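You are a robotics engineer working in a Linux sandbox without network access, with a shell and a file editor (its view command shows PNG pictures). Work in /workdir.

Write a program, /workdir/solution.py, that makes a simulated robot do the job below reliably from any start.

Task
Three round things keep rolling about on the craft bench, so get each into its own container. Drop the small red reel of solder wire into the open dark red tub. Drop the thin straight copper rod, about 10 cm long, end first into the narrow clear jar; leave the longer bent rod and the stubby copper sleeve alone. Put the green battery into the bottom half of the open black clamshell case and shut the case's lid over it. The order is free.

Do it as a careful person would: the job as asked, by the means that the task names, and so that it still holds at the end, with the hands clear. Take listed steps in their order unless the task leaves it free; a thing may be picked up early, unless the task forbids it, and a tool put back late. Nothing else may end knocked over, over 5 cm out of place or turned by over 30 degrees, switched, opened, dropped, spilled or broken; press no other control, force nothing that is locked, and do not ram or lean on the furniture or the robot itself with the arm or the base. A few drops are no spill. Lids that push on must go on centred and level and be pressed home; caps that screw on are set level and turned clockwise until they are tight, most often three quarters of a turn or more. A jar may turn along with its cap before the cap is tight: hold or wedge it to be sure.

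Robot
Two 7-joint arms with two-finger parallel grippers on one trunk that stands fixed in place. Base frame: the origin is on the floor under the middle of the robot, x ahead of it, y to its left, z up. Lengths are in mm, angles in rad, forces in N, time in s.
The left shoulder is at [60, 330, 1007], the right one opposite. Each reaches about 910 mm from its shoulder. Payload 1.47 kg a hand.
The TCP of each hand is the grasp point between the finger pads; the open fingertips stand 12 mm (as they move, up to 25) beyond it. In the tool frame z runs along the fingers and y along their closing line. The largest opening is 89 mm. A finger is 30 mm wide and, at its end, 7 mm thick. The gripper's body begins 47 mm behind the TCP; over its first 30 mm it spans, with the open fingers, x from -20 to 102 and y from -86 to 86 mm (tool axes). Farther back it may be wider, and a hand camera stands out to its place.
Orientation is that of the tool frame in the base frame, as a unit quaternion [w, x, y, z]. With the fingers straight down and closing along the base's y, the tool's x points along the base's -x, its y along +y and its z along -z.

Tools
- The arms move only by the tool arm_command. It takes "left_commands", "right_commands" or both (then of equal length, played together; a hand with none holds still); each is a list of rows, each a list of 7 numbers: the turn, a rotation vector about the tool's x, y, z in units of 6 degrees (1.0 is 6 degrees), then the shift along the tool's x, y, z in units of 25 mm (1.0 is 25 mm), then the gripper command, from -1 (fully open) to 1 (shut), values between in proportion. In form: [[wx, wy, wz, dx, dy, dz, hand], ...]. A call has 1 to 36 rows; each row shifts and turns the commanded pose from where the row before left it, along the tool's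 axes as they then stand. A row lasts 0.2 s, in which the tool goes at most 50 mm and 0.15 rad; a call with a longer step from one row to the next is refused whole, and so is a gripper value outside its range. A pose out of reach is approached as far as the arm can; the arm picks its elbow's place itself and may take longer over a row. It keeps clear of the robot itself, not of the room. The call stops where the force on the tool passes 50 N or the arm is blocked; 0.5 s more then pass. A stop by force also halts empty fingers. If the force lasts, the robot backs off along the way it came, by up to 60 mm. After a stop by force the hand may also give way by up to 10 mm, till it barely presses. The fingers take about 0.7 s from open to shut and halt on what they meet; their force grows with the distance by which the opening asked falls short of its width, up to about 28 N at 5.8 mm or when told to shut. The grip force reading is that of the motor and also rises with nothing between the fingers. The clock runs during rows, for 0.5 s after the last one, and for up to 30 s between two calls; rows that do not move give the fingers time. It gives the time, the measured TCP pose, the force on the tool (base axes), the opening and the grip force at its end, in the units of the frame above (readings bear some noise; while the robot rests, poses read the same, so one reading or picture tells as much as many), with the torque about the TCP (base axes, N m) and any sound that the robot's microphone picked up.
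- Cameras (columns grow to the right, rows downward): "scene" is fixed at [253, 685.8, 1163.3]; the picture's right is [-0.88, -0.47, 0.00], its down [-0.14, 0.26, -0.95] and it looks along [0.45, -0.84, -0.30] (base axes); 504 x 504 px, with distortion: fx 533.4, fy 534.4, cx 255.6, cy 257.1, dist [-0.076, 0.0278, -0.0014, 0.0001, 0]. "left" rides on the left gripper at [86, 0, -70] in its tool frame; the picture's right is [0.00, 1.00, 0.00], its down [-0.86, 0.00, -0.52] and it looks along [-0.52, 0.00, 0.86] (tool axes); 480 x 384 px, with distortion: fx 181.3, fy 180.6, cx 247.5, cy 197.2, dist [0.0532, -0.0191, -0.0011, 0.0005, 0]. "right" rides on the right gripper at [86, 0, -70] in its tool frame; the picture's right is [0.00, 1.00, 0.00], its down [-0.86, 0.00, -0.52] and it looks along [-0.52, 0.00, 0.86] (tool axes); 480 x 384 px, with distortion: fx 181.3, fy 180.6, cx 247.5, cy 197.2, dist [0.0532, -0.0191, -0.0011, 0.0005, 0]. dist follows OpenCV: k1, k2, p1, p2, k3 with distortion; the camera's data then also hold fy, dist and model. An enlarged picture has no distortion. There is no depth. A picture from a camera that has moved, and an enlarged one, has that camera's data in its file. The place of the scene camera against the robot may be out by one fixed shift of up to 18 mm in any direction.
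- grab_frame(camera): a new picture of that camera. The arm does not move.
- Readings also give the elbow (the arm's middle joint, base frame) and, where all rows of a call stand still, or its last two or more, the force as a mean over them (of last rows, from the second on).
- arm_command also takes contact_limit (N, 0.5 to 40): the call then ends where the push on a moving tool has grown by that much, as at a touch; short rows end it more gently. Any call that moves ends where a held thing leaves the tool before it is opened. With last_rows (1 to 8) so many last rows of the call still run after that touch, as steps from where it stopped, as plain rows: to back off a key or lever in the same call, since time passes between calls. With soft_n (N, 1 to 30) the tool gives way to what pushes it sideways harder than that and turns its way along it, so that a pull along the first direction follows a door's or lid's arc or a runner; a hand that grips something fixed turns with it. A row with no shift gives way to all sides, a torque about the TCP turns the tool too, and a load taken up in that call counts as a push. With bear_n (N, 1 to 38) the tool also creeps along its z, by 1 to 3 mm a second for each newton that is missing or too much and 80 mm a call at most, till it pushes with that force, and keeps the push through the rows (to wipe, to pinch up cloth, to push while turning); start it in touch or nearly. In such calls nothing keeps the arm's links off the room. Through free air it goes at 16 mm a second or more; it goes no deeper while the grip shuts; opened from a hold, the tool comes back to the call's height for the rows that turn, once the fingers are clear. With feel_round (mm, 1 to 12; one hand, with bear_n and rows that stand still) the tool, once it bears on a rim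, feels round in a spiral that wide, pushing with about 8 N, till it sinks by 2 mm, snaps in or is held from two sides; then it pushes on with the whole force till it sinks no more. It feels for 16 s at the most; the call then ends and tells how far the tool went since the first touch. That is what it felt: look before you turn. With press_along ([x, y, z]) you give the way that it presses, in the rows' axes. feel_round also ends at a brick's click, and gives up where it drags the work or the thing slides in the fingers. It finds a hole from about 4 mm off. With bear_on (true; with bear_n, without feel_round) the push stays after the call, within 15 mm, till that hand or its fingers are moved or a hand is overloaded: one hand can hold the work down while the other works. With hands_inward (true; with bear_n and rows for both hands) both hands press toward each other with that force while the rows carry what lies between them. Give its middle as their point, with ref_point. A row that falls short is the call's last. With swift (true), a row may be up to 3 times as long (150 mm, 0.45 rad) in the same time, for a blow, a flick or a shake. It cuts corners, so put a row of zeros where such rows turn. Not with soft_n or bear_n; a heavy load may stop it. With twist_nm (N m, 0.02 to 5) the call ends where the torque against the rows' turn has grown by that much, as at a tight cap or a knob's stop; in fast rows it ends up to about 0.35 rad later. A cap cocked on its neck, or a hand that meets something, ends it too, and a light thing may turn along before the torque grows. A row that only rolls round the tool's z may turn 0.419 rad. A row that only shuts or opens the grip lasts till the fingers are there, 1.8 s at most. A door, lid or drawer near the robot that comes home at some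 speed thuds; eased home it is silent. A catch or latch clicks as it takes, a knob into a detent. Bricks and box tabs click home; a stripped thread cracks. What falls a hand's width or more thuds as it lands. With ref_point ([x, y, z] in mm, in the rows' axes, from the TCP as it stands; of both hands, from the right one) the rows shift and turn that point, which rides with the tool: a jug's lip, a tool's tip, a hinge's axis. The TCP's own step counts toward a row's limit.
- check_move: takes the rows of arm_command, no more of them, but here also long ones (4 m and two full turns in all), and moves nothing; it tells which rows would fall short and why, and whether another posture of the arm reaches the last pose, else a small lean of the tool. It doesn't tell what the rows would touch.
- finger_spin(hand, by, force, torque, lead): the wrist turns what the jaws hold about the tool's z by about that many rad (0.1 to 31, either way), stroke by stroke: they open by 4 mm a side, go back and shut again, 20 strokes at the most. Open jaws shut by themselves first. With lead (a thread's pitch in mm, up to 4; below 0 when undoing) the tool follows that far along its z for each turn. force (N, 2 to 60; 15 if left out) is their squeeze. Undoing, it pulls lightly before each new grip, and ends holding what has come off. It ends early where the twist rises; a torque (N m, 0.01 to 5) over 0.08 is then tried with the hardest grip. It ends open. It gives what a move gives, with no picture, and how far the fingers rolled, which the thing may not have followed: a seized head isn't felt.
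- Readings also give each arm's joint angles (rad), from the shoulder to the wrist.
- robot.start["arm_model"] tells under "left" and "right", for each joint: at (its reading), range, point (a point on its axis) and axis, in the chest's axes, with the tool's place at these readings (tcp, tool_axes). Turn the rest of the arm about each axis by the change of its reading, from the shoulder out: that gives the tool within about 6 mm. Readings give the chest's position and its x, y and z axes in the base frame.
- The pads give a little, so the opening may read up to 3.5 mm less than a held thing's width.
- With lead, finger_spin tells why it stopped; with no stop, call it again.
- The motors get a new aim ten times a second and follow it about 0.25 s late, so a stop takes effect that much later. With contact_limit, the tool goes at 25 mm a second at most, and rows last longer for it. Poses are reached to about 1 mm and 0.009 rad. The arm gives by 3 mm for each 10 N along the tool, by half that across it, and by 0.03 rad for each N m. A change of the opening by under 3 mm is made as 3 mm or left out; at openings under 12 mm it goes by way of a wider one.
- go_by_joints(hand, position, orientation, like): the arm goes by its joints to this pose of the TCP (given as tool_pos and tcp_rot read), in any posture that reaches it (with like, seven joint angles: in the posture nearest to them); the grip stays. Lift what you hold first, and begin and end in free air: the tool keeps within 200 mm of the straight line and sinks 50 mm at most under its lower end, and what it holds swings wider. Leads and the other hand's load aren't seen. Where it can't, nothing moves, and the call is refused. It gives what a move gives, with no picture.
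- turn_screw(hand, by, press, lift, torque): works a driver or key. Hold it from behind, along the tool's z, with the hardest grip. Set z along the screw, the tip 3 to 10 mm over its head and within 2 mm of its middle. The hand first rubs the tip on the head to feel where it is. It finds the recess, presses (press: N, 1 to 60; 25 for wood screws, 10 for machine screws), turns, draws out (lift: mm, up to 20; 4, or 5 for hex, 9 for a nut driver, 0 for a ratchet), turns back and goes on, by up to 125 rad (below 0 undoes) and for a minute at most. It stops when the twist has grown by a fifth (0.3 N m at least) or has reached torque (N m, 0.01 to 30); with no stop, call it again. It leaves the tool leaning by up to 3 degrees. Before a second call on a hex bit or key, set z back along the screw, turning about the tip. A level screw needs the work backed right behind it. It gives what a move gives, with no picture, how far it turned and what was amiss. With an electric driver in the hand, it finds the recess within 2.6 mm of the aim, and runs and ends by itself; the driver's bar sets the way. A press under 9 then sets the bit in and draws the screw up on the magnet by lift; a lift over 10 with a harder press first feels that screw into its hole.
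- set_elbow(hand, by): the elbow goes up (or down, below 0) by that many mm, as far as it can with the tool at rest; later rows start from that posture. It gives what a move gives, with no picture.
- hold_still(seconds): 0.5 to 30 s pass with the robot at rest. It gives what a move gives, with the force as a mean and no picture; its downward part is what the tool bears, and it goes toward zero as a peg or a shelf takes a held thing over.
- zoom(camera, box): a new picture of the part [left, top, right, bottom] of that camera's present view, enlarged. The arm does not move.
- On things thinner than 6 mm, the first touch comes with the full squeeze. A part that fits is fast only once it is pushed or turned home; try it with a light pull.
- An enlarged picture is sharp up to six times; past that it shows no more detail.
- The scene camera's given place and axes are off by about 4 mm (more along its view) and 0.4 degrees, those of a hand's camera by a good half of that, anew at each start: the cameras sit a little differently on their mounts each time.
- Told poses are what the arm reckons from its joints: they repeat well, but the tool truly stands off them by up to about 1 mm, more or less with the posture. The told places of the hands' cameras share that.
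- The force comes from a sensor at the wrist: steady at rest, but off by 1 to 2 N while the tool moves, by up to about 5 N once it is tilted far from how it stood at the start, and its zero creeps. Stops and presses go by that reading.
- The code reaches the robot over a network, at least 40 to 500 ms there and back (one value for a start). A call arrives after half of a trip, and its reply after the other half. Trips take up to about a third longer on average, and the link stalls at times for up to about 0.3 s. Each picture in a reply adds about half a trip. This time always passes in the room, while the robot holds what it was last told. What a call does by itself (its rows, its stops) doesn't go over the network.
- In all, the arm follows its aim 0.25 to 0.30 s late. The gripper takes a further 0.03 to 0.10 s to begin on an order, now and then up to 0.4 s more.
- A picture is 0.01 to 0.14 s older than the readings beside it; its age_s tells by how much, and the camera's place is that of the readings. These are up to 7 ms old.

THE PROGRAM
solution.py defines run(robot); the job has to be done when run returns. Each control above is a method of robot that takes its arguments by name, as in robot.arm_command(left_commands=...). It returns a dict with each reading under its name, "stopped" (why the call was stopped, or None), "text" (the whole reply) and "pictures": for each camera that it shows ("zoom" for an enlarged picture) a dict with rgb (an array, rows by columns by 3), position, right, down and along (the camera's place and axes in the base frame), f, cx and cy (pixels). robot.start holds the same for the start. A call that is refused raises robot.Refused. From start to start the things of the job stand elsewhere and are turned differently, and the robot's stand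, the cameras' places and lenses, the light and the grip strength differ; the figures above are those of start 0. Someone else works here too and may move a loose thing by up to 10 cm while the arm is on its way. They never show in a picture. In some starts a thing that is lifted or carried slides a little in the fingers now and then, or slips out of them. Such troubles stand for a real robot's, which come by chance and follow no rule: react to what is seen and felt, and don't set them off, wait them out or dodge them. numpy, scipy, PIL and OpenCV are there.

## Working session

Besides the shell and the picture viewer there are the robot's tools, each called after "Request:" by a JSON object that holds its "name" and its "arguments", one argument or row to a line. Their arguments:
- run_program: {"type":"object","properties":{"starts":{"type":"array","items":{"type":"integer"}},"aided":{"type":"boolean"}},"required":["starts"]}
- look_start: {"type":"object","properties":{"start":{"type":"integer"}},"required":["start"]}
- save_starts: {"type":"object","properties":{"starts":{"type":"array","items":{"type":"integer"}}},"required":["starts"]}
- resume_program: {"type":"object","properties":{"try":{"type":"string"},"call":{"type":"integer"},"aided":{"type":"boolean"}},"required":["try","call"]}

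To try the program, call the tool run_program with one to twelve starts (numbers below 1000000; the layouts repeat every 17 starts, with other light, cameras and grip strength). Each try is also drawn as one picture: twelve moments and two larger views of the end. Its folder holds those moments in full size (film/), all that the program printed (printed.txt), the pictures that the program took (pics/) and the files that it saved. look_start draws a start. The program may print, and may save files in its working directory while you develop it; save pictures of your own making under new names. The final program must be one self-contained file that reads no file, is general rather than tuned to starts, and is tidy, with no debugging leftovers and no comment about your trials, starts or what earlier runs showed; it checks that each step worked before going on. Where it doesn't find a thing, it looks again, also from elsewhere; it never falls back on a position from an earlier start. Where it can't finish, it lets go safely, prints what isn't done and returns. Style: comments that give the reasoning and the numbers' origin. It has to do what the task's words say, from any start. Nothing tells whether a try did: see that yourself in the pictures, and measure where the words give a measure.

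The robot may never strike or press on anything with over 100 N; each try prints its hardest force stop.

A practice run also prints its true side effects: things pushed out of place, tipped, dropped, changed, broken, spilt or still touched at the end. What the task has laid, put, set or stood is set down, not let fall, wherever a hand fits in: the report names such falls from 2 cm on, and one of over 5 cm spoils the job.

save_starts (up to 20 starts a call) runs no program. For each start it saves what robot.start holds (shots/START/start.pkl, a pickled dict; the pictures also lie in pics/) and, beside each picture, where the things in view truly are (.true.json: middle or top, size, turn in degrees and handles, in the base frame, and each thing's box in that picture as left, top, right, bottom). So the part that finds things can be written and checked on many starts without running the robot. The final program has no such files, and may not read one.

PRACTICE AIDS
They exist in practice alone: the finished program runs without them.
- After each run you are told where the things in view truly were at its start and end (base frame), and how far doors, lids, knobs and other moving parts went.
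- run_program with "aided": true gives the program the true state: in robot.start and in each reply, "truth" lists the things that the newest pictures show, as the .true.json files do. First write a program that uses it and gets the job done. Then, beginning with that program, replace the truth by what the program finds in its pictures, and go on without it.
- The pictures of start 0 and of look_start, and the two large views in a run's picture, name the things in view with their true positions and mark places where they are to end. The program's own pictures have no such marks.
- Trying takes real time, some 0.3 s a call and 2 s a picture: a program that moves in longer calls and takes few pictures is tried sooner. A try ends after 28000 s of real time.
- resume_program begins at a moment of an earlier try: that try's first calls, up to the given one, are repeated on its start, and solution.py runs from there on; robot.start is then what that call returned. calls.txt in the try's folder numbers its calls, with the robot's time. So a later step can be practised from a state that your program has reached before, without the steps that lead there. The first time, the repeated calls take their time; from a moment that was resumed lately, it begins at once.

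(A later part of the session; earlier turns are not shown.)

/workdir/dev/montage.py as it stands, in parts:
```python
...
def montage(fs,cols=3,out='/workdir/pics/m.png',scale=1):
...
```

Request:
{"name": "run_program", "arguments": {
  "starts": [1,2,3,4,5,7,9,12,13,14],
  "aided": true
}}

```text
start 1: the program ran to its end; ended at 122 s after 90 calls; force stops 0; side effects: none; picture: runs/009_start1/film.png
truly, at the start (base frame, mm): solder wire reel middle [609.0, -95.0, 739.0], turned 180.0 degrees; dark red tub middle [740.0, 100.0, 767.0], turned 180.0 degrees; rechargeable battery middle [610.0, 40.0, 732.0], turned 180.0 degrees; shell case top [746.0, -186.0, 727.0], turned -162.0 degrees; short copper rod middle [680.0, -35.0, 728.0], turned 180.0 degrees; clear parts jar middle [800.0, -30.0, 771.0], turned 180.0 degrees; clamshell case lid middle [770.0, -264.0, 809.0], turned to 95.0 degrees (shut 0.0, open 95.0)
truly, at the end (base frame, mm): solder wire reel middle [745.0, 97.0, 743.0], turned -161.0 degrees; dark red tub middle [740.0, 100.0, 767.0], turned -180.0 degrees; rechargeable battery middle [746.0, -187.0, 734.0], turned -128.0 degrees; shell case top [746.0, -186.0, 727.0], turned -162.0 degrees; short copper rod middle [792.0, -29.0, 779.0], turned 169.0 degrees; clear parts jar middle [800.0, -30.0, 771.0], turned 180.0 degrees; clamshell case lid middle [746.0, -185.0, 779.0], turned to -0.0 degrees (shut 0.0, open 95.0); copper sleeve middle [630.0, -340.0, 729.0], turned 180.0 degrees; black clamshell case middle [746.0, -186.0, 739.0], turned -162.0 degrees; grey bench mat middle [802.0, 203.0, 724.0], turned 180.0 degrees; pliers middle [698.0, -453.0, 731.0], turned -175.0 degrees; bent copper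 rod middle [839.0, 243.0, 727.0], turned 176.0 degrees
truly, parts that move: clamshell case lid turns from 0 (shut) to 95 (open) degrees: 95 at the start, -0 to 95 on the way, -0 at the end
reel left cost 8.1 [-38.  10.   0.] release [743.  99. 773.] [  9.  -3. -19.]
  touch True 724.5
  width 53.6
  inhand lifted [ 0.6  1.  -0.5] yaw -180.0 tilt 0 h 28.0 w 53.6
  inhand over [-0.6  1.   0.2] yaw -161.0 tilt 0 h 28.0 w 53.6
  down True -0.6
  inhand down [-0.9  0.1 -0.7] yaw -161.0 tilt 0 h 29.0 w 53.6
   MOVED solder wire reel [745.0, 97.0, 760.0] -> [745.0, 97.0, 743.0] yaw -161.0 tilt 0 call 32 arm_command t 36.8 L [742.7, 98.4, 775.5] R [499.6, -430.4, 1004.4]
battery right cost 13.3 [ 0. 10.  0.] release [ 747. -183.  759.] [  8. -13.  -7.]
  touch True 725.5
  width 14.0
  inhand lifted [-0.5  0.8 -0.1] yaw 180.0 tilt 2 h 15.0 w 14.0
  inhand over [-0.8 -0.4  2.9] yaw -128.0 tilt 10 h 17.0 w 14.0
  down True 3.2
  inhand down [-0.9 -0.2  3.1] yaw -128.0 tilt 10 h 16.0 w 14.0
lid right 6.8 [20.  4. 12.]
  arc None
   HEARD 62 thud
  shut True 67.41928840268542
rod right cost 10.8 [ 0. 17.  0.] release [775. -33. 841.] [ 72.   9. 187.]
  touch True 725.4
  width 6.0
  inhand lifted [ 0.5  0.3 -0. ] yaw -180.0 tilt 3 h 6.0 w 6.0
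  inhand over [-0.  -0.2  0.4] yaw 169.0 tilt 91 h 100.0 w 6.0
  down False 0.1
  inhand down [ 0.4  0.2 -0.2] yaw 172.0 tilt 91 h 100.0 w 6.0
   MOVED short copper rod [800.0, -31.0, 807.0] -> [792.0, -28.0, 779.0] yaw 162.0 tilt 99 call 82 arm_command t 109.5 L [499.7, 430.0, 1004.5] R [774.6, -33.9, 840.5]

start 2: the program ran to its end; ended at 149 s after 91 calls; force stops 0; side effects: none; picture: runs/009_start2/film.png
truly, at the start (base frame, mm): solder wire reel middle [609.0, -45.0, 739.0], turned 180.0 degrees; dark red tub middle [740.0, 150.0, 767.0], turned 180.0 degrees; rechargeable battery middle [610.0, 90.0, 732.0], turned 180.0 degrees; shell case top [746.0, -136.0, 727.0], turned -162.0 degrees; short copper rod middle [680.0, 15.0, 728.0], turned 180.0 degrees; clear parts jar middle [800.0, 20.0, 771.0], turned 180.0 degrees; clamshell case lid middle [770.0, -214.0, 809.0], turned to 95.0 degrees (shut 0.0, open 95.0); copper sleeve middle [630.0, -290.0, 729.0], turned 180.0 degrees
truly, at the end (base frame, mm): solder wire reel middle [744.0, 152.0, 743.0], turned -161.0 degrees; dark red tub middle [741.0, 150.0, 767.0], turned -179.0 degrees; rechargeable battery middle [746.0, -137.0, 734.0], turned -125.0 degrees; shell case top [746.0, -136.0, 727.0], turned -162.0 degrees; short copper rod middle [800.0, 20.0, 779.0], turned -119.0 degrees; clear parts jar middle [800.0, 20.0, 771.0], turned 180.0 degrees; clamshell case lid middle [746.0, -135.0, 779.0], turned to -0.0 degrees (shut 0.0, open 95.0); copper sleeve middle [630.0, -290.0, 729.0], turned 180.0 degrees; black clamshell case middle [746.0, -136.0, 739.0], turned -162.0 degrees; pliers middle [698.0, -403.0, 731.0], turned -175.0 degrees; grey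 bench mat middle [802.0, 253.0, 724.0], turned 180.0 degrees; cross screwdriver middle [670.0, -500.0, 738.0], turned -176.0 degrees
truly, parts that move: clamshell case lid turns from 0 (shut) to 95 (open) degrees: 95 at the start, -0 to 95 on the way, -0 at the end
reel left cost 8.9 [-34.  10.   0.] release [743. 149. 773.] [ 10.  -3. -15.]
  touch True 725.6
  width 53.2
  inhand lifted [ 0.3 -0.8 -0.7] yaw 180.0 tilt 0 h 28.0 w 53.2
  inhand over [-0.8 -0.7  0.9] yaw -161.0 tilt 0 h 29.0 w 53.2
  down True 1.6
  inhand down [-0.2 -0.7  0.5] yaw -161.0 tilt 0 h 28.0 w 53.2
   MOVED solder wire reel [744.0, 149.0, 761.0] -> [744.0, 152.0, 743.0] yaw -161.0 tilt 0 call 32 arm_command t 46.4 L [742.8, 149.4, 777.6] R [500.0, -430.6, 1005.2]
battery right cost 13.8 [ 0. 10.  0.] release [ 743. -133.  757.] [15.  2. 57.]
  touch True 726.3
  width 14.0
  inhand lifted [ 0.8  1.3 -0.3] yaw -180.0 tilt 4 h 16.0 w 14.0
  inhand over [-1.2 -0.1 -0.4] yaw -125.0 tilt 16 h 18.0 w 14.0
  down True 1.2
  inhand down [-1.4 -0.3 -0.1] yaw -124.0 tilt 16 h 17.0 w 14.0
lid right 5.9 [19.  5. 16.]
  arc None
   HEARD 62 thud
  shut True 68.26894930940364
rod left cost 11.0 [ 0. 17.  0.] release [775.  23. 841.] [  72.  -10. -188.]
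  touch True 726.1
  width 6.0
  inhand lifted [ 0.5  0.7 -0.9] yaw 179.0 tilt 5 h 7.0 w 6.0
  inhand over [ 2.   0.9 -0.2] yaw -85.0 tilt 90 h 100.0 w 6.0
  down False -0.5
  inhand down [ 1.7  0.8 -1.3] yaw -122.0 tilt 90 h 100.0 w 6.0
   MOVED short copper rod [799.0, 20.0, 806.0] -> [800.0, 19.0, 779.0] yaw -85.0 tilt 90 call 83 arm_command t 135.6 L [774.2, 22.7, 840.0] R [499.1, -428.8, 1005.5]

start 3: the program ran to its end; ended at 163 s after 91 calls; force stops 0; side effects: none; picture: runs/009_start3/film.png
truly, at the start (base frame, mm): solder wire reel middle [609.0, -45.0, 739.0], turned 180.0 degrees; dark red tub middle [740.0, 150.0, 767.0], turned 180.0 degrees; rechargeable battery middle [610.0, 90.0, 732.0], turned 180.0 degrees; shell case top [746.0, -136.0, 727.0], turned -162.0 degrees; short copper rod middle [680.0, 15.0, 728.0], turned 180.0 degrees; clear parts jar middle [800.0, 20.0, 771.0], turned 180.0 degrees; clamshell case lid middle [770.0, -214.0, 809.0], turned to 95.0 degrees (shut 0.0, open 95.0); copper sleeve middle [630.0, -290.0, 729.0], turned 180.0 degrees
truly, at the end (base frame, mm): solder wire reel middle [747.0, 148.0, 743.0], turned -162.0 degrees; dark red tub middle [740.0, 150.0, 767.0], turned -180.0 degrees; rechargeable battery middle [746.0, -137.0, 734.0], turned -124.0 degrees; short copper rod middle [792.0, 24.0, 779.0], turned 159.0 degrees; clear parts jar middle [800.0, 20.0, 771.0], turned 180.0 degrees; clamshell case lid middle [746.0, -135.0, 779.0], turned to -0.0 degrees (shut 0.0, open 95.0); copper sleeve middle [630.0, -290.0, 729.0], turned 180.0 degrees; black clamshell case middle [746.0, -136.0, 739.0], turned -162.0 degrees; pliers middle [698.0, -403.0, 731.0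], turned -175.0 degrees; grey bench mat middle [802.0, 253.0, 724.0], turned 180.0 degrees; cross screwdriver middle [670.0, -500.0, 738.0], turned -176.0 degrees; bent copper rod middle [839.0, 293.0, 727.0], turned 176.0 degrees
truly, parts that move: clamshell case lid turns from 0 (shut) to 95 (open) degrees: 95 at the start, -0 to 95 on the way, -0 at the end
reel left cost 8.9 [-34.  10.   0.] release [743. 149. 773.] [ 10.  -3. -15.]
  touch True 725.1
  width 53.1
  inhand lifted [ 1.3 -0.8 -0.6] yaw 180.0 tilt 0 h 28.0 w 53.1
  inhand over [ 0.3 -0.4  0.1] yaw -161.0 tilt 0 h 29.0 w 53.1
  down True 0.5
  inhand down [ 0.2 -0.8 -0.5] yaw -161.0 tilt 0 h 29.0 w 53.1
   MOVED solder wire reel [745.0, 149.0, 761.0] -> [747.0, 148.0, 743.0] yaw -162.0 tilt 0 call 32 arm_command t 48.3 L [743.2, 149.3, 776.7] R [500.0, -429.4, 1004.2]
battery right cost 13.8 [ 0. 10.  0.] release [ 743. -133.  757.] [15.  2. 57.]
  touch True 725.9
  width 14.1
  inhand lifted [ 0.6  1.1 -0.9] yaw 180.0 tilt 2 h 15.0 w 14.1
  inhand over [-0.3 -0.  -0.5] yaw -124.0 tilt 14 h 18.0 w 14.1
  down True 1.0
  inhand down [-0.4  0.3 -0.1] yaw -124.0 tilt 13 h 17.0 w 14.1
lid right 5.9 [19.  5. 16.]
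  arc None
   HEARD 62 thud
  shut True 67.66044538908113
rod left cost 11.0 [ 0. 17.  0.] release [775.  23. 841.] [  72.  -10. -188.]
  touch True 725.1
  width 6.1
  inhand lifted [-0.2  0.3 -0.3] yaw 179.0 tilt 4 h 6.0 w 6.1
  inhand over [0.3 0.4 0.1] yaw -93.0 tilt 90 h 100.0 w 6.1
  down False 1.2
  inhand down [-0.2 -0.3 -0. ] yaw -95.0 tilt 90 h 100.0 w 6.1
   MOVED short copper rod [800.0, 20.0, 809.0] -> [792.0, 24.0, 779.0] yaw 159.0 tilt 99 call 83 arm_command t 146.4 L [774.4, 23.9, 841.9] R [500.7, -429.8, 1004.8]

start 4: the program ran to its end; ended at 134 s after 91 calls; force stops 0; side effects: none; picture: runs/009_start4/film.png
truly, at the start (base frame, mm): solder wire reel middle [609.0, -45.0, 739.0], turned 180.0 degrees; dark red tub middle [740.0, 150.0, 767.0], turned 180.0 degrees; rechargeable battery middle [610.0, 90.0, 732.0], turned 180.0 degrees; shell case top [746.0, -136.0, 727.0], turned -162.0 degrees; short copper rod middle [680.0, 15.0, 728.0], turned 180.0 degrees; clear parts jar middle [800.0, 20.0, 771.0], turned 180.0 degrees; clamshell case lid middle [770.0, -214.0, 809.0], turned to 95.0 degrees (shut 0.0, open 95.0); copper sleeve middle [630.0, -290.0, 729.0], turned 180.0 degrees
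truly, at the end (base frame, mm): solder wire reel middle [743.0, 148.0, 743.0], turned -161.0 degrees; dark red tub middle [740.0, 149.0, 767.0], turned -180.0 degrees; rechargeable battery middle [772.0, -120.0, 734.0], turned -122.0 degrees; short copper rod middle [801.0, 20.0, 779.0], turned -110.0 degrees; clear parts jar middle [800.0, 20.0, 771.0], turned 180.0 degrees; clamshell case lid middle [746.0, -135.0, 779.0], turned to -0.0 degrees (shut 0.0, open 95.0); copper sleeve middle [630.0, -290.0, 729.0], turned 180.0 degrees; black clamshell case middle [746.0, -136.0, 739.0], turned -162.0 degrees; pliers middle [698.0, -403.0, 731.0], turned -175.0 degrees; grey bench mat middle [802.0, 253.0, 724.0], turned 180.0 degrees; cross screwdriver middle [670.0, -500.0, 738.0], turned -176.0 degrees; bent copper rod middle [839.0, 293.0, 727.0], turned 176.0 degrees
truly, parts that move: clamshell case lid turns from 0 (shut) to 95 (open) degrees: 95 at the start, -0 to 95 on the way, -0 at the end
reel left cost 8.9 [-34.  10.   0.] release [743. 149. 773.] [ 10.  -3. -15.]
  touch True 724.3
  width 53.3
  inhand lifted [-0.7  0.6 -0. ] yaw 180.0 tilt 0 h 28.0 w 53.3
  inhand over [-0.8  0.4  0.6] yaw -160.0 tilt 0 h 29.0 w 53.3
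  down True -0.8
  inhand down [-0.5  0.8  0.2] yaw -161.0 tilt 0 h 29.0 w 53.3
   MOVED solder wire reel [744.0, 148.0, 760.0] -> [743.0, 148.0, 743.0] yaw -161.0 tilt 0 call 32 arm_command t 39.7 L [743.2, 149.1, 775.4] R [499.3, -429.8, 1003.6]
battery right cost 13.8 [ 0. 10.  0.] release [ 743. -133.  757.] [15.  2. 57.]
  touch True 725.2
  width 14.0
  inhand lifted [ 0.4  0.5 -0.2] yaw 180.0 tilt 0 h 14.0 w 14.0
  inhand over [-0.1  0.  -0.4] yaw -125.0 tilt 12 h 17.0 w 14.0
  down True 0.9
  inhand down [ 0.2 -0.3 -0.2] yaw -124.0 tilt 12 h 17.0 w 14.0
lid right 5.9 [19.  5. 16.]
  arc None
   MOVED rechargeable battery [746.0, -136.0, 734.0] -> [772.0, -120.0, 734.0] yaw -122.0 tilt 58 call 62 arm_command t 89.2 L [500.0, 429.3, 1005.4] R [744.1, -111.5, 818.0]
   HEARD 62 thud
  shut True 67.03191489976871
rod left cost 11.0 [ 0. 17.  0.] release [775.  23. 841.] [  72.  -10. -188.]
  touch True 724.3
  width 6.1
  inhand lifted [-0.8  0.6  0.1] yaw -180.0 tilt 3 h 6.0 w 6.1
  inhand over [-1.5 -1.7  0.7] yaw 98.0 tilt 90 h 100.0 w 6.1
  down False -0.8
  inhand down [-0.9 -1.5  0.5] yaw 98.0 tilt 90 h 100.0 w 6.1
   MOVED short copper rod [801.0, 19.0, 807.0] -> [801.0, 20.0, 779.0] yaw 81.0 tilt 90 call 83 arm_command t 121.8 L [776.4, 24.1, 840.0] R [499.8, -429.5, 1005.1]

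start 5: the program ran to its end; ended at 128 s after 91 calls; force stops 0; side effects: none; picture: runs/009_start5/film.png
truly, at the start (base frame, mm): solder wire reel middle [609.0, -45.0, 739.0], turned 180.0 degrees; dark red tub middle [740.0, 150.0, 767.0], turned 180.0 degrees; rechargeable battery middle [610.0, 90.0, 732.0], turned 180.0 degrees; shell case top [746.0, -136.0, 727.0], turned -162.0 degrees; short copper rod middle [680.0, 15.0, 728.0], turned 180.0 degrees; clear parts jar middle [800.0, 20.0, 771.0], turned 180.0 degrees; clamshell case lid middle [770.0, -214.0, 809.0], turned to 95.0 degrees (shut 0.0, open 95.0)
truly, at the end (base frame, mm): solder wire reel middle [746.0, 148.0, 743.0], turned -162.0 degrees; dark red tub middle [740.0, 150.0, 767.0], turned -180.0 degrees; rechargeable battery middle [746.0, -136.0, 734.0], turned -124.0 degrees; short copper rod middle [791.0, 19.0, 779.0], turned -163.0 degrees; clear parts jar middle [800.0, 20.0, 771.0], turned 180.0 degrees; clamshell case lid middle [746.0, -135.0, 779.0], turned to -0.0 degrees (shut 0.0, open 95.0); copper sleeve middle [630.0, -290.0, 729.0], turned 180.0 degrees; black clamshell case middle [746.0, -136.0, 739.0], turned -162.0 degrees; pliers middle [698.0, -403.0, 731.0], turned -175.0 degrees; grey bench mat middle [802.0, 253.0, 724.0], turned 180.0 degrees; cross screwdriver middle [670.0, -500.0, 738.0], turned -176.0 degrees
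truly, parts that move: clamshell case lid turns from 0 (shut) to 95 (open) degrees: 95 at the start, -0 to 95 on the way, -0 at the end
reel left cost 8.9 [-34.  10.   0.] release [743. 149. 773.] [ 10.  -3. -15.]
  touch True 725.3
  width 53.2
  inhand lifted [ 0.  -0.2  0. ] yaw 180.0 tilt 0 h 28.0 w 53.2
  inhand over [ 0.1 -0.1  0.2] yaw -161.0 tilt 0 h 28.0 w 53.2
  down True 0.2
  inhand down [-0.2 -0.1  0.1] yaw -161.0 tilt 0 h 28.0 w 53.2
   MOVED solder wire reel [746.0, 148.0, 761.0] -> [746.0, 148.0, 743.0] yaw -162.0 tilt 0 call 32 arm_command t 37.0 L [743.9, 148.6, 776.4] R [500.7, -429.7, 1004.6]
battery right cost 13.8 [ 0. 10.  0.] release [ 743. -133.  757.] [15.  2. 57.]
  touch True 725.2
  width 13.9
  inhand lifted [ 0.1 -0.1 -0.5] yaw 180.0 tilt 0 h 14.0 w 13.9
  inhand over [ 0.1 -0.3  0.1] yaw -124.0 tilt 12 h 17.0 w 13.9
  down True 1.2
  inhand down [ 0.  -0.2  0.2] yaw -124.0 tilt 12 h 17.0 w 13.9
lid right 5.9 [19.  5. 16.]
  arc None
  shut True 67.16326679671567
rod left cost 11.0 [ 0. 17.  0.] release [775.  23. 841.] [  72.  -10. -188.]
  touch True 725.2
  width 6.0
  inhand lifted [ 0.2  0.2 -0. ] yaw -180.0 tilt 2 h 6.0 w 6.0
  inhand over [-0.5  0.7  0.1] yaw -148.0 tilt 90 h 101.0 w 6.0
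  down False -0.7
  inhand down [ 0.2  0.2 -0.1] yaw -19.0 tilt 90 h 100.0 w 6.0
   MOVED short copper rod [799.0, 21.0, 806.0] -> [797.0, 18.0, 779.0] yaw -126.0 tilt 92 call 83 arm_command t 115.7 L [774.1, 24.6, 840.0] R [501.5, -429.9, 1006.2]
   MOVED short copper rod [797.0, 18.0, 779.0] -> [791.0, 19.0, 779.0] yaw -163.0 tilt 98 call 84 arm_command t 117.2 L [774.0, 24.2, 879.4] R [501.5, -429.9, 1006.1]

start 7: the program ran to its end; ended at 145 s after 107 calls; force stops 0; side effects: none; picture: runs/009_start7/film.png
truly, at the start (base frame, mm): solder wire reel middle [609.0, -95.0, 739.0], turned 180.0 degrees; dark red tub middle [740.0, 100.0, 767.0], turned 180.0 degrees; rechargeable battery middle [610.0, 40.0, 732.0], turned 180.0 degrees; shell case top [746.0, -186.0, 727.0], turned -162.0 degrees; short copper rod middle [680.0, -35.0, 728.0], turned 180.0 degrees; clear parts jar middle [800.0, -30.0, 771.0], turned 180.0 degrees; clamshell case lid middle [770.0, -264.0, 809.0], turned to 95.0 degrees (shut 0.0, open 95.0); copper sleeve middle [630.0, -340.0, 729.0], turned 180.0 degrees; black clamshell case middle [746.0, -186.0, 739.0], turned -162.0 degrees
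truly, at the end (base frame, mm): solder wire reel middle [743.0, 99.0, 743.0], turned -161.0 degrees; dark red tub middle [740.0, 100.0, 767.0], turned -180.0 degrees; rechargeable battery middle [746.0, -186.0, 734.0], turned -128.0 degrees; short copper rod middle [887.0, -58.0, 728.0], turned -25.0 degrees; clear parts jar middle [800.0, -30.0, 771.0], turned -180.0 degrees; clamshell case lid middle [746.0, -185.0, 779.0], turned to -0.0 degrees (shut 0.0, open 95.0); copper sleeve middle [630.0, -340.0, 729.0], turned 180.0 degrees; black clamshell case middle [746.0, -186.0, 739.0], turned -162.0 degrees; grey bench mat middle [802.0, 203.0, 724.0], turned 180.0 degrees; 35 mm steel nail middle [679.0, 446.0, 728.0], turned 180.0 degrees; pliers middle [698.0, -453.0, 731.0], turned -175.0 degrees; 45 mm steel nail middle [725.0, 433.0, 728.0], turned 150.0 degrees; bent copper rod middle [839.0, 243.0, 727.0], turned 176.0 degrees
truly, parts that move: clamshell case lid turns from 0 (shut) to 95 (open) degrees: 95 at the start, -0 to 95 on the way, -0 at the end
reel left cost 8.1 [-38.  10.   0.] release [743.  99. 773.] [  9.  -3. -19.]
  touch True 725.1
  width 53.5
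  inhand lifted [-0.  -0.1 -0.3] yaw -180.0 tilt 0 h 28.0 w 53.5
  inhand over [-0.7 -0.2 -0.8] yaw -161.0 tilt 0 h 29.0 w 53.5
  down True 0.0
  inhand down [-0.  -0.1 -0.5] yaw -161.0 tilt 0 h 28.0 w 53.5
   MOVED solder wire reel [744.0, 99.0, 761.0] -> [744.0, 99.0, 743.0] yaw -161.0 tilt 0 call 32 arm_command t 36.5 L [742.8, 98.9, 776.4] R [499.4, -429.5, 1005.5]
battery right cost 13.3 [ 0. 10.  0.] release [ 747. -183.  759.] [  8. -13.  -7.]
  touch True 725.0
  width 13.9
  inhand lifted [-0.7 -0.1 -0.2] yaw 180.0 tilt 2 h 15.0 w 13.9
  inhand over [-0.3  0.  -0.9] yaw -128.0 tilt 9 h 17.0 w 13.9
  down True 1.0
  inhand down [-0.5  0.4  0. ] yaw -128.0 tilt 9 h 17.0 w 13.9
lid right 6.8 [20.  4. 12.]
  arc None
   HEARD 62 thud
  shut True 66.91234513633435
rod right cost 10.8 [ 0. 17.  0.] release [775. -33. 841.] [ 72.   9. 187.]
   MOVED short copper rod [680.0, -35.0, 728.0] -> [675.0, 48.0, 728.0] yaw 178.0 tilt 39 call 68 arm_command t 92.3 L [500.0, 429.9, 1006.4] R [646.0, -35.9, 767.2]
   MOVED short copper rod [675.0, 48.0, 728.0] -> [674.0, 62.0, 728.0] yaw 162.0 tilt 53 call 69 arm_command t 94.1 L [500.0, 430.0, 1006.4] R [646.3, -34.3, 753.2]
  touch True 725.1
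  width 0.0
SETBACK rod the rod slipped out of the fingers
rod left cost 18.9 [ 0. 17.  0.] release [775. -25. 841.] [  72.  -14. -191.]
  touch True 724.5
  width 6.0
  inhand lifted [-0.9  1.6  1.8] yaw 160.0 tilt 53 h 13.0 w 6.0
  inhand over [-9.4  2.6 15.9] yaw 177.0 tilt 105 h 94.0 w 6.0
   MOVED clear parts jar [800.0, -30.0, 771.0] -> [795.0, -29.0, 773.0] yaw -180.0 tilt 6 call 97 arm_command t 130.2 L [776.6, -24.4, 839.8] R [499.7, -429.5, 1006.9]
  down False -0.8
  inhand down [-9.6  2.5 15.9] yaw 176.0 tilt 105 h 94.0 w 6.0
   MOVED short copper rod [819.0, -30.0, 810.0] -> [887.0, -58.0, 728.0] yaw -25.0 tilt 71 call 99 arm_command t 131.7 L [776.6, -24.3, 839.6] R [499.7, -429.5, 1006.9]
   MOVED clear parts jar [795.0, -29.0, 773.0] -> [800.0, -30.0, 771.0] yaw -180.0 tilt 0 call 99 arm_command t 131.7 L [776.6, -24.3, 839.6] R [499.7, -429.5, 1006.9]

start 9: the program ran to its end; ended at 143 s after 108 calls; force stops 0; side effects: none; picture: runs/009_start9/film.png
truly, at the start (base frame, mm): solder wire reel middle [659.0, -95.0, 739.0], turned -180.0 degrees; dark red tub middle [790.0, 100.0, 767.0], turned -180.0 degrees; rechargeable battery middle [660.0, 40.0, 732.0], turned -180.0 degrees; shell case top [796.0, -186.0, 727.0], turned -162.0 degrees; short copper rod middle [730.0, -35.0, 728.0], turned -180.0 degrees; clear parts jar middle [850.0, -30.0, 771.0], turned -180.0 degrees; clamshell case lid middle [821.0, -263.0, 809.0], turned to 95.0 degrees (shut 0.0, open 95.0)
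truly, at the end (base frame, mm): solder wire reel middle [799.0, 97.0, 743.0], turned -162.0 degrees; dark red tub middle [790.0, 100.0, 767.0], turned -180.0 degrees; rechargeable battery middle [795.0, -186.0, 734.0], turned -129.0 degrees; short copper rod middle [851.0, -30.0, 779.0], turned -73.0 degrees; clear parts jar middle [850.0, -30.0, 771.0], turned 180.0 degrees; clamshell case lid middle [796.0, -185.0, 779.0], turned to -0.0 degrees (shut 0.0, open 95.0); copper sleeve middle [680.0, -340.0, 729.0], turned -180.0 degrees; black clamshell case middle [796.0, -186.0, 739.0], turned -162.0 degrees; grey bench mat middle [852.0, 203.0, 724.0], turned -180.0 degrees
truly, parts that move: clamshell case lid turns from 0 (shut) to 95 (open) degrees: 95 at the start, -0 to 95 on the way, -0 at the end
reel left cost 17.3 [-35.  24.   0.] release [798.  98. 773.] [ 23.  -7. -17.]
  touch True 723.8
  width 53.5
  inhand lifted [ 0.6  0.7 -0.2] yaw 180.0 tilt 0 h 28.0 w 53.5
  inhand over [ 0.4  0.9 -0.6] yaw -162.0 tilt 1 h 28.0 w 53.5
  down True 3.3
  inhand down [0.3 0.2 0.4] yaw -162.0 tilt 0 h 29.0 w 53.5
   MOVED solder wire reel [800.0, 97.0, 763.0] -> [799.0, 97.0, 743.0] yaw -162.0 tilt 0 call 32 arm_command t 35.7 L [798.1, 98.3, 779.3] R [499.6, -430.0, 1005.6]
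battery right cost 13.9 [ 0. 10.  0.] release [ 793. -183.  757.] [16.  0. 52.]
  touch True 724.7
  width 14.1
  inhand lifted [-0.3 -0.5 -0.9] yaw -180.0 tilt 1 h 15.0 w 14.1
  inhand over [-1.  -0.1 -0.9] yaw -129.0 tilt 10 h 17.0 w 14.1
  down True 1.0
  inhand down [-0.3 -0.3 -0.2] yaw -129.0 tilt 11 h 16.0 w 14.1
lid right 9.8 [26. 15. 31.]
  arc None
   HEARD 62 thud
  shut True 66.68472294296805
rod right cost 10.7 [ 0. 17.  0.] release [825. -33. 841.] [ 73.   7. 186.]
  touch True 724.8
  width 6.1
   MOVED short copper rod [730.0, -35.0, 728.0] -> [727.0, -34.0, 728.0] yaw 179.0 tilt 12 call 73 arm_command t 95.1 L [499.9, 429.2, 1007.2] R [696.2, -35.1, 797.4]
   STOPPED 73 stopped in row 3 (right hand): the held thing left the tool; the commanded pose is now the measured one
SETBACK rod the rod slipped out of the fingers
rod right cost 10.8 [ 0. 17.  0.] release [825. -33. 841.] [ 73.   7. 186.]
  touch True 724.7
  width 6.1
  inhand lifted [ 0.7 -0.1  0.3] yaw 179.0 tilt 16 h 8.0 w 6.1
  inhand over [-0.8  0.1  0.8] yaw -166.0 tilt 91 h 100.0 w 6.1
  down False 0.3
  inhand down [-1.5 -0.2  1.2] yaw -163.0 tilt 91 h 101.0 w 6.1
   MOVED short copper rod [851.0, -30.0, 808.0] -> [851.0, -30.0, 779.0] yaw -64.0 tilt 90 call 100 arm_command t 130.1 L [500.3, 429.9, 1004.7] R [824.5, -32.7, 840.9]

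start 12: the program ran to its end; ended at 138 s after 91 calls; force stops 0; side effects: none; picture: runs/009_start12/film.png
truly, at the start (base frame, mm): solder wire reel middle [609.0, 5.0, 739.0], turned 180.0 degrees; dark red tub middle [740.0, 200.0, 767.0], turned 180.0 degrees; rechargeable battery middle [610.0, 140.0, 732.0], turned 180.0 degrees; shell case top [746.0, -86.0, 727.0], turned -162.0 degrees; short copper rod middle [680.0, 65.0, 728.0], turned 180.0 degrees; clear parts jar middle [800.0, 70.0, 771.0], turned 180.0 degrees; clamshell case lid middle [771.0, -164.0, 809.0], turned to 95.0 degrees (shut 0.0, open 95.0); copper sleeve middle [630.0, -240.0, 729.0], turned 180.0 degrees
truly, at the end (base frame, mm): solder wire reel middle [735.0, 205.0, 743.0], turned -133.0 degrees; dark red tub middle [740.0, 200.0, 767.0], turned -180.0 degrees; rechargeable battery middle [747.0, -88.0, 734.0], turned -120.0 degrees; shell case top [746.0, -86.0, 727.0], turned -162.0 degrees; short copper rod middle [799.0, 69.0, 779.0], turned -115.0 degrees; clear parts jar middle [800.0, 70.0, 771.0], turned 180.0 degrees; clamshell case lid middle [746.0, -85.0, 779.0], turned to -0.0 degrees (shut 0.0, open 95.0); copper sleeve middle [630.0, -240.0, 729.0], turned 180.0 degrees; pliers middle [698.0, -353.0, 731.0], turned -175.0 degrees; black clamshell case middle [746.0, -86.0, 739.0], turned -162.0 degrees; cross screwdriver middle [670.0, -450.0, 738.0], turned -176.0 degrees; grey bench mat middle [802.0, 303.0, 724.0], turned 180.0 degrees
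truly, parts that move: clamshell case lid turns from 0 (shut) to 95 (open) degrees: 95 at the start, -0 to 95 on the way, -0 at the end
reel left cost 4.4 [-61.   0.   0.] release [740. 200. 773.] [  0.  -0. -11.]
  touch True 726.1
  width 53.2
  inhand lifted [-0.1  0.3 -0.1] yaw 180.0 tilt 0 h 28.0 w 53.2
  inhand over [ 0.1 -0.2 -0.3] yaw -131.0 tilt 0 h 28.0 w 53.2
  down True -0.4
  inhand down [-0.1 -0.2  0.5] yaw -130.0 tilt 0 h 28.0 w 53.2
   MOVED solder wire reel [740.0, 200.0, 761.0] -> [735.0, 205.0, 743.0] yaw -133.0 tilt 0 call 32 arm_command t 40.7 L [740.2, 199.7, 775.5] R [498.9, -429.4, 1005.1]
battery right cost 14.1 [ 0. 10.  0.] release [742. -83. 755.] [15.  3. 61.]
  touch True 724.7
  width 14.0
  inhand lifted [ 0.6 -0.2 -0. ] yaw 180.0 tilt 0 h 14.0 w 14.0
  inhand over [-1.   0.7 -0.1] yaw -120.0 tilt 13 h 17.0 w 14.0
  down True 1.3
  inhand down [-1.4  1.   0.3] yaw -120.0 tilt 13 h 18.0 w 14.0
lid right 5.7 [19.  7. 20.]
  arc None
   HEARD 62 thud
  shut True 66.56421807881839
rod left cost 10.6 [ 0. 17.  0.] release [775.  72. 841.] [  73.   -6. -184.]
  touch True 726.0
  width 6.0
  inhand lifted [ 0.8  0.3 -0.4] yaw 179.0 tilt 4 h 7.0 w 6.0
  inhand over [ 3.1 -0.6 -0.7] yaw -91.0 tilt 90 h 100.0 w 6.0
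  down False -0.6
  inhand down [ 2.7 -0.7 -0.8] yaw -72.0 tilt 90 h 100.0 w 6.0
   MOVED short copper rod [799.0, 69.0, 804.0] -> [799.0, 69.0, 779.0] yaw -104.0 tilt 90 call 83 arm_command t 124.4 L [774.6, 70.8, 840.2] R [499.5, -430.3, 1005.1]

start 13: the program ran to its end; ended at 144 s after 91 calls; force stops 0; side effects: none; picture: runs/009_start13/film.png
truly, at the start (base frame, mm): solder wire reel middle [609.0, 55.0, 739.0], turned 180.0 degrees; dark red tub middle [740.0, 250.0, 767.0], turned 180.0 degrees; rechargeable battery middle [610.0, 190.0, 732.0], turned 180.0 degrees; shell case top [746.0, -36.0, 727.0], turned -162.0 degrees; short copper rod middle [680.0, 115.0, 728.0], turned 180.0 degrees; clear parts jar middle [800.0, 120.0, 771.0], turned 180.0 degrees; clamshell case lid middle [771.0, -114.0, 809.0], turned to 95.0 degrees (shut 0.0, open 95.0)
truly, at the end (base frame, mm): solder wire reel middle [739.0, 250.0, 743.0], turned -135.0 degrees; dark red tub middle [740.0, 250.0, 767.0], turned 180.0 degrees; rechargeable battery middle [778.0, -37.0, 734.0], turned 155.0 degrees; shell case top [746.0, -36.0, 727.0], turned -162.0 degrees; short copper rod middle [802.0, 120.0, 779.0], turned -105.0 degrees; clear parts jar middle [800.0, 120.0, 771.0], turned 180.0 degrees; clamshell case lid middle [746.0, -35.0, 779.0], turned to -0.0 degrees (shut 0.0, open 95.0); copper sleeve middle [630.0, -190.0, 729.0], turned 180.0 degrees; pliers middle [698.0, -303.0, 731.0], turned -175.0 degrees; cross screwdriver middle [670.0, -400.0, 738.0], turned -176.0 degrees; black clamshell case middle [746.0, -36.0, 739.0], turned -162.0 degrees; grey bench mat middle [802.0, 353.0, 724.0], turned 180.0 degrees
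truly, parts that move: clamshell case lid turns from 0 (shut) to 95 (open) degrees: 95 at the start, -0 to 95 on the way, -0 at the end
reel left cost 3.0 [-57.   0.   0.] release [740. 250. 773.] [ 0. -0. -7.]
  touch True 723.9
  width 52.6
  inhand lifted [-0.1 -0.6 -0.1] yaw -180.0 tilt 0 h 28.0 w 52.6
  inhand over [0.4 0.2 0.8] yaw -136.0 tilt 0 h 29.0 w 51.9
  down True -2.8
  inhand down [ 0.3 -0.4  0.1] yaw -136.0 tilt 0 h 28.0 w 51.9
   MOVED solder wire reel [739.0, 250.0, 761.0] -> [739.0, 250.0, 743.0] yaw -135.0 tilt 0 call 32 arm_command t 42.7 L [739.0, 249.7, 773.2] R [499.9, -429.6, 1005.2]
battery left cost 13.8 [ 0. 31.  0.] release [742. -37. 761.] [ 27. -15. -28.]
  touch True 724.1
  width 14.0
  inhand lifted [-0.   0.6 -0.4] yaw -180.0 tilt 3 h 14.0 w 14.0
  inhand over [-2.  -0.1  1.8] yaw 152.0 tilt 2 h 16.0 w 14.0
  down True 3.3
  inhand down [-2.   0.1  2.7] yaw 152.0 tilt 0 h 14.0 w 14.0
   MOVED rechargeable battery [746.0, -36.0, 734.0] -> [748.0, -33.0, 734.0] yaw 152.0 tilt 23 call 52 arm_command t 70.1 L [742.5, -34.3, 759.8] R [499.9, -429.6, 1005.2]
lid right 6.2 [18.  8. 23.]
  arc None
   MOVED rechargeable battery [748.0, -33.0, 734.0] -> [778.0, -37.0, 734.0] yaw 155.0 tilt 1 call 62 arm_command t 95.4 L [500.6, 429.7, 1005.6] R [744.7, -11.7, 818.2]
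   HEARD 62 thud
  shut True 67.2560259296506
rod left cost 10.2 [ 0. 17.  0.] release [775. 120. 841.] [  73.   -1. -181.]
  touch True 723.9
  width 5.9
  inhand lifted [ 0.2  0.5 -0. ] yaw 180.0 tilt 4 h 6.0 w 5.9
  inhand over [-1.8 -0.8  1. ] yaw -153.0 tilt 91 h 100.0 w 5.9
  down False -1.1
  inhand down [-2.6  0.1  1.6] yaw -79.0 tilt 90 h 100.0 w 5.9
   MOVED short copper rod [802.0, 120.0, 807.0] -> [802.0, 120.0, 779.0] yaw -106.0 tilt 90 call 83 arm_command t 130.0 L [775.7, 120.1, 839.8] R [503.0, -430.4, 1006.2]

start 14: the program ran to its end; ended at 152 s after 91 calls; force stops 0; side effects: none; picture: runs/009_start14/film.png
truly, at the start (base frame, mm): solder wire reel middle [659.0, 5.0, 739.0], turned -180.0 degrees; dark red tub middle [790.0, 200.0, 767.0], turned -180.0 degrees; rechargeable battery middle [660.0, 140.0, 732.0], turned -180.0 degrees; shell case top [796.0, -86.0, 727.0], turned -162.0 degrees; short copper rod middle [730.0, 65.0, 728.0], turned -180.0 degrees; clear parts jar middle [850.0, 70.0, 771.0], turned -180.0 degrees; clamshell case lid middle [821.0, -163.0, 809.0], turned to 95.0 degrees (shut 0.0, open 95.0)
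truly, at the end (base frame, mm): solder wire reel middle [798.0, 198.0, 743.0], turned -165.0 degrees; dark red tub middle [790.0, 200.0, 767.0], turned 180.0 degrees; rechargeable battery middle [798.0, -83.0, 734.0], turned 159.0 degrees; short copper rod middle [850.0, 71.0, 779.0], turned -112.0 degrees; clear parts jar middle [850.0, 70.0, 771.0], turned -180.0 degrees; clamshell case lid middle [796.0, -85.0, 779.0], turned to -0.0 degrees (shut 0.0, open 95.0); copper sleeve middle [680.0, -240.0, 729.0], turned -180.0 degrees; pliers middle [748.0, -352.0, 731.0], turned -175.0 degrees; black clamshell case middle [796.0, -86.0, 739.0], turned -162.0 degrees; cross screwdriver middle [720.0, -450.0, 738.0], turned -176.0 degrees
truly, parts that move: clamshell case lid turns from 0 (shut) to 95 (open) degrees: 95 at the start, -0 to 95 on the way, -0 at the end
reel left cost 12.7 [-28.  17.   0.] release [796. 199. 773.] [ 17.  -3. -10.]
  touch True 725.0
  width 52.8
  inhand lifted [-0.4 -0.4 -0.3] yaw 180.0 tilt 0 h 28.0 w 52.8
  inhand over [-1.8 -0.1  1.7] yaw -162.0 tilt 1 h 28.0 w 52.8
  down True 2.2
  inhand down [-0.6 -0.2 -0.5] yaw -162.0 tilt 0 h 28.0 w 52.8
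   MOVED solder wire reel [796.0, 199.0, 762.0] -> [798.0, 198.0, 743.0] yaw -165.0 tilt 0 call 32 arm_command t 44.4 L [795.0, 198.9, 778.4] R [500.5, -429.6, 1004.0]
battery right cost 18.3 [ 0. 31.  0.] release [793. -86. 759.] [ 29. -11. -22.]
  touch True 724.9
  width 13.9
  inhand lifted [-0.1  0.6  0.1] yaw 180.0 tilt 1 h 15.0 w 13.9
  inhand over [ 0.3 -0.2 -0.3] yaw 158.0 tilt 1 h 14.0 w 13.9
  down True -0.1
  inhand down [0.3 0.7 0.1] yaw 159.0 tilt 1 h 14.0 w 13.9
   MOVED rechargeable battery [797.0, -86.0, 734.0] -> [798.0, -83.0, 734.0] yaw 159.0 tilt 23 call 53 arm_command t 78.1 L [500.7, 430.2, 1005.0] R [794.7, -84.4, 757.1]
lid right 9.0 [19.  6. 18.]
  arc None
   HEARD 62 thud
  shut True 67.06400075958709
rod left cost 10.5 [ 0. 17.  0.] release [825.  71. 841.] [  73.   -4. -183.]
  touch True 725.5
  width 6.1
  inhand lifted [ 0.8  0.4 -0.2] yaw 180.0 tilt 2 h 6.0 w 6.1
  inhand over [ 0.4  1.  -0.4] yaw 177.0 tilt 90 h 100.0 w 6.1
  down False -0.3
  inhand down [ 0.2  0.8 -0.5] yaw 172.0 tilt 90 h 100.0 w 6.1
   MOVED short copper rod [850.0, 71.0, 806.0] -> [850.0, 71.0, 779.0] yaw 8.0 tilt 90 call 83 arm_command t 136.9 L [824.5, 71.9, 840.2] R [500.2, -429.9, 1004.9]
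```

```bash
cd /workdir/dev; cat > data.py <<'EOF'
import pickle,glob,numpy as np
def logs(pat='*'):
    for f in sorted(glob.glob(f'/workdir/runs/{pat}/log.pkl')):
        yield f.split('/')[-2],pickle.load(open(f,'rb'))
def pic(e): return list(e['pictures'].values())[0]
EOF
python3 - <<'EOF'
from data import *; from montage import montage
ims=[]
for n,L in logs('009*'):
    s=[e for e in L if e['tag'][0]=='survey']
    ims+= [pic(s[1])['rgb'],pic(s[2])['rgb']]
montage(ims,4,scale=.8)
EOF
```

```text
Traceback (most recent call last):
  File "<stdin>", line 4, in <module>
IndexError: string index out of range
```

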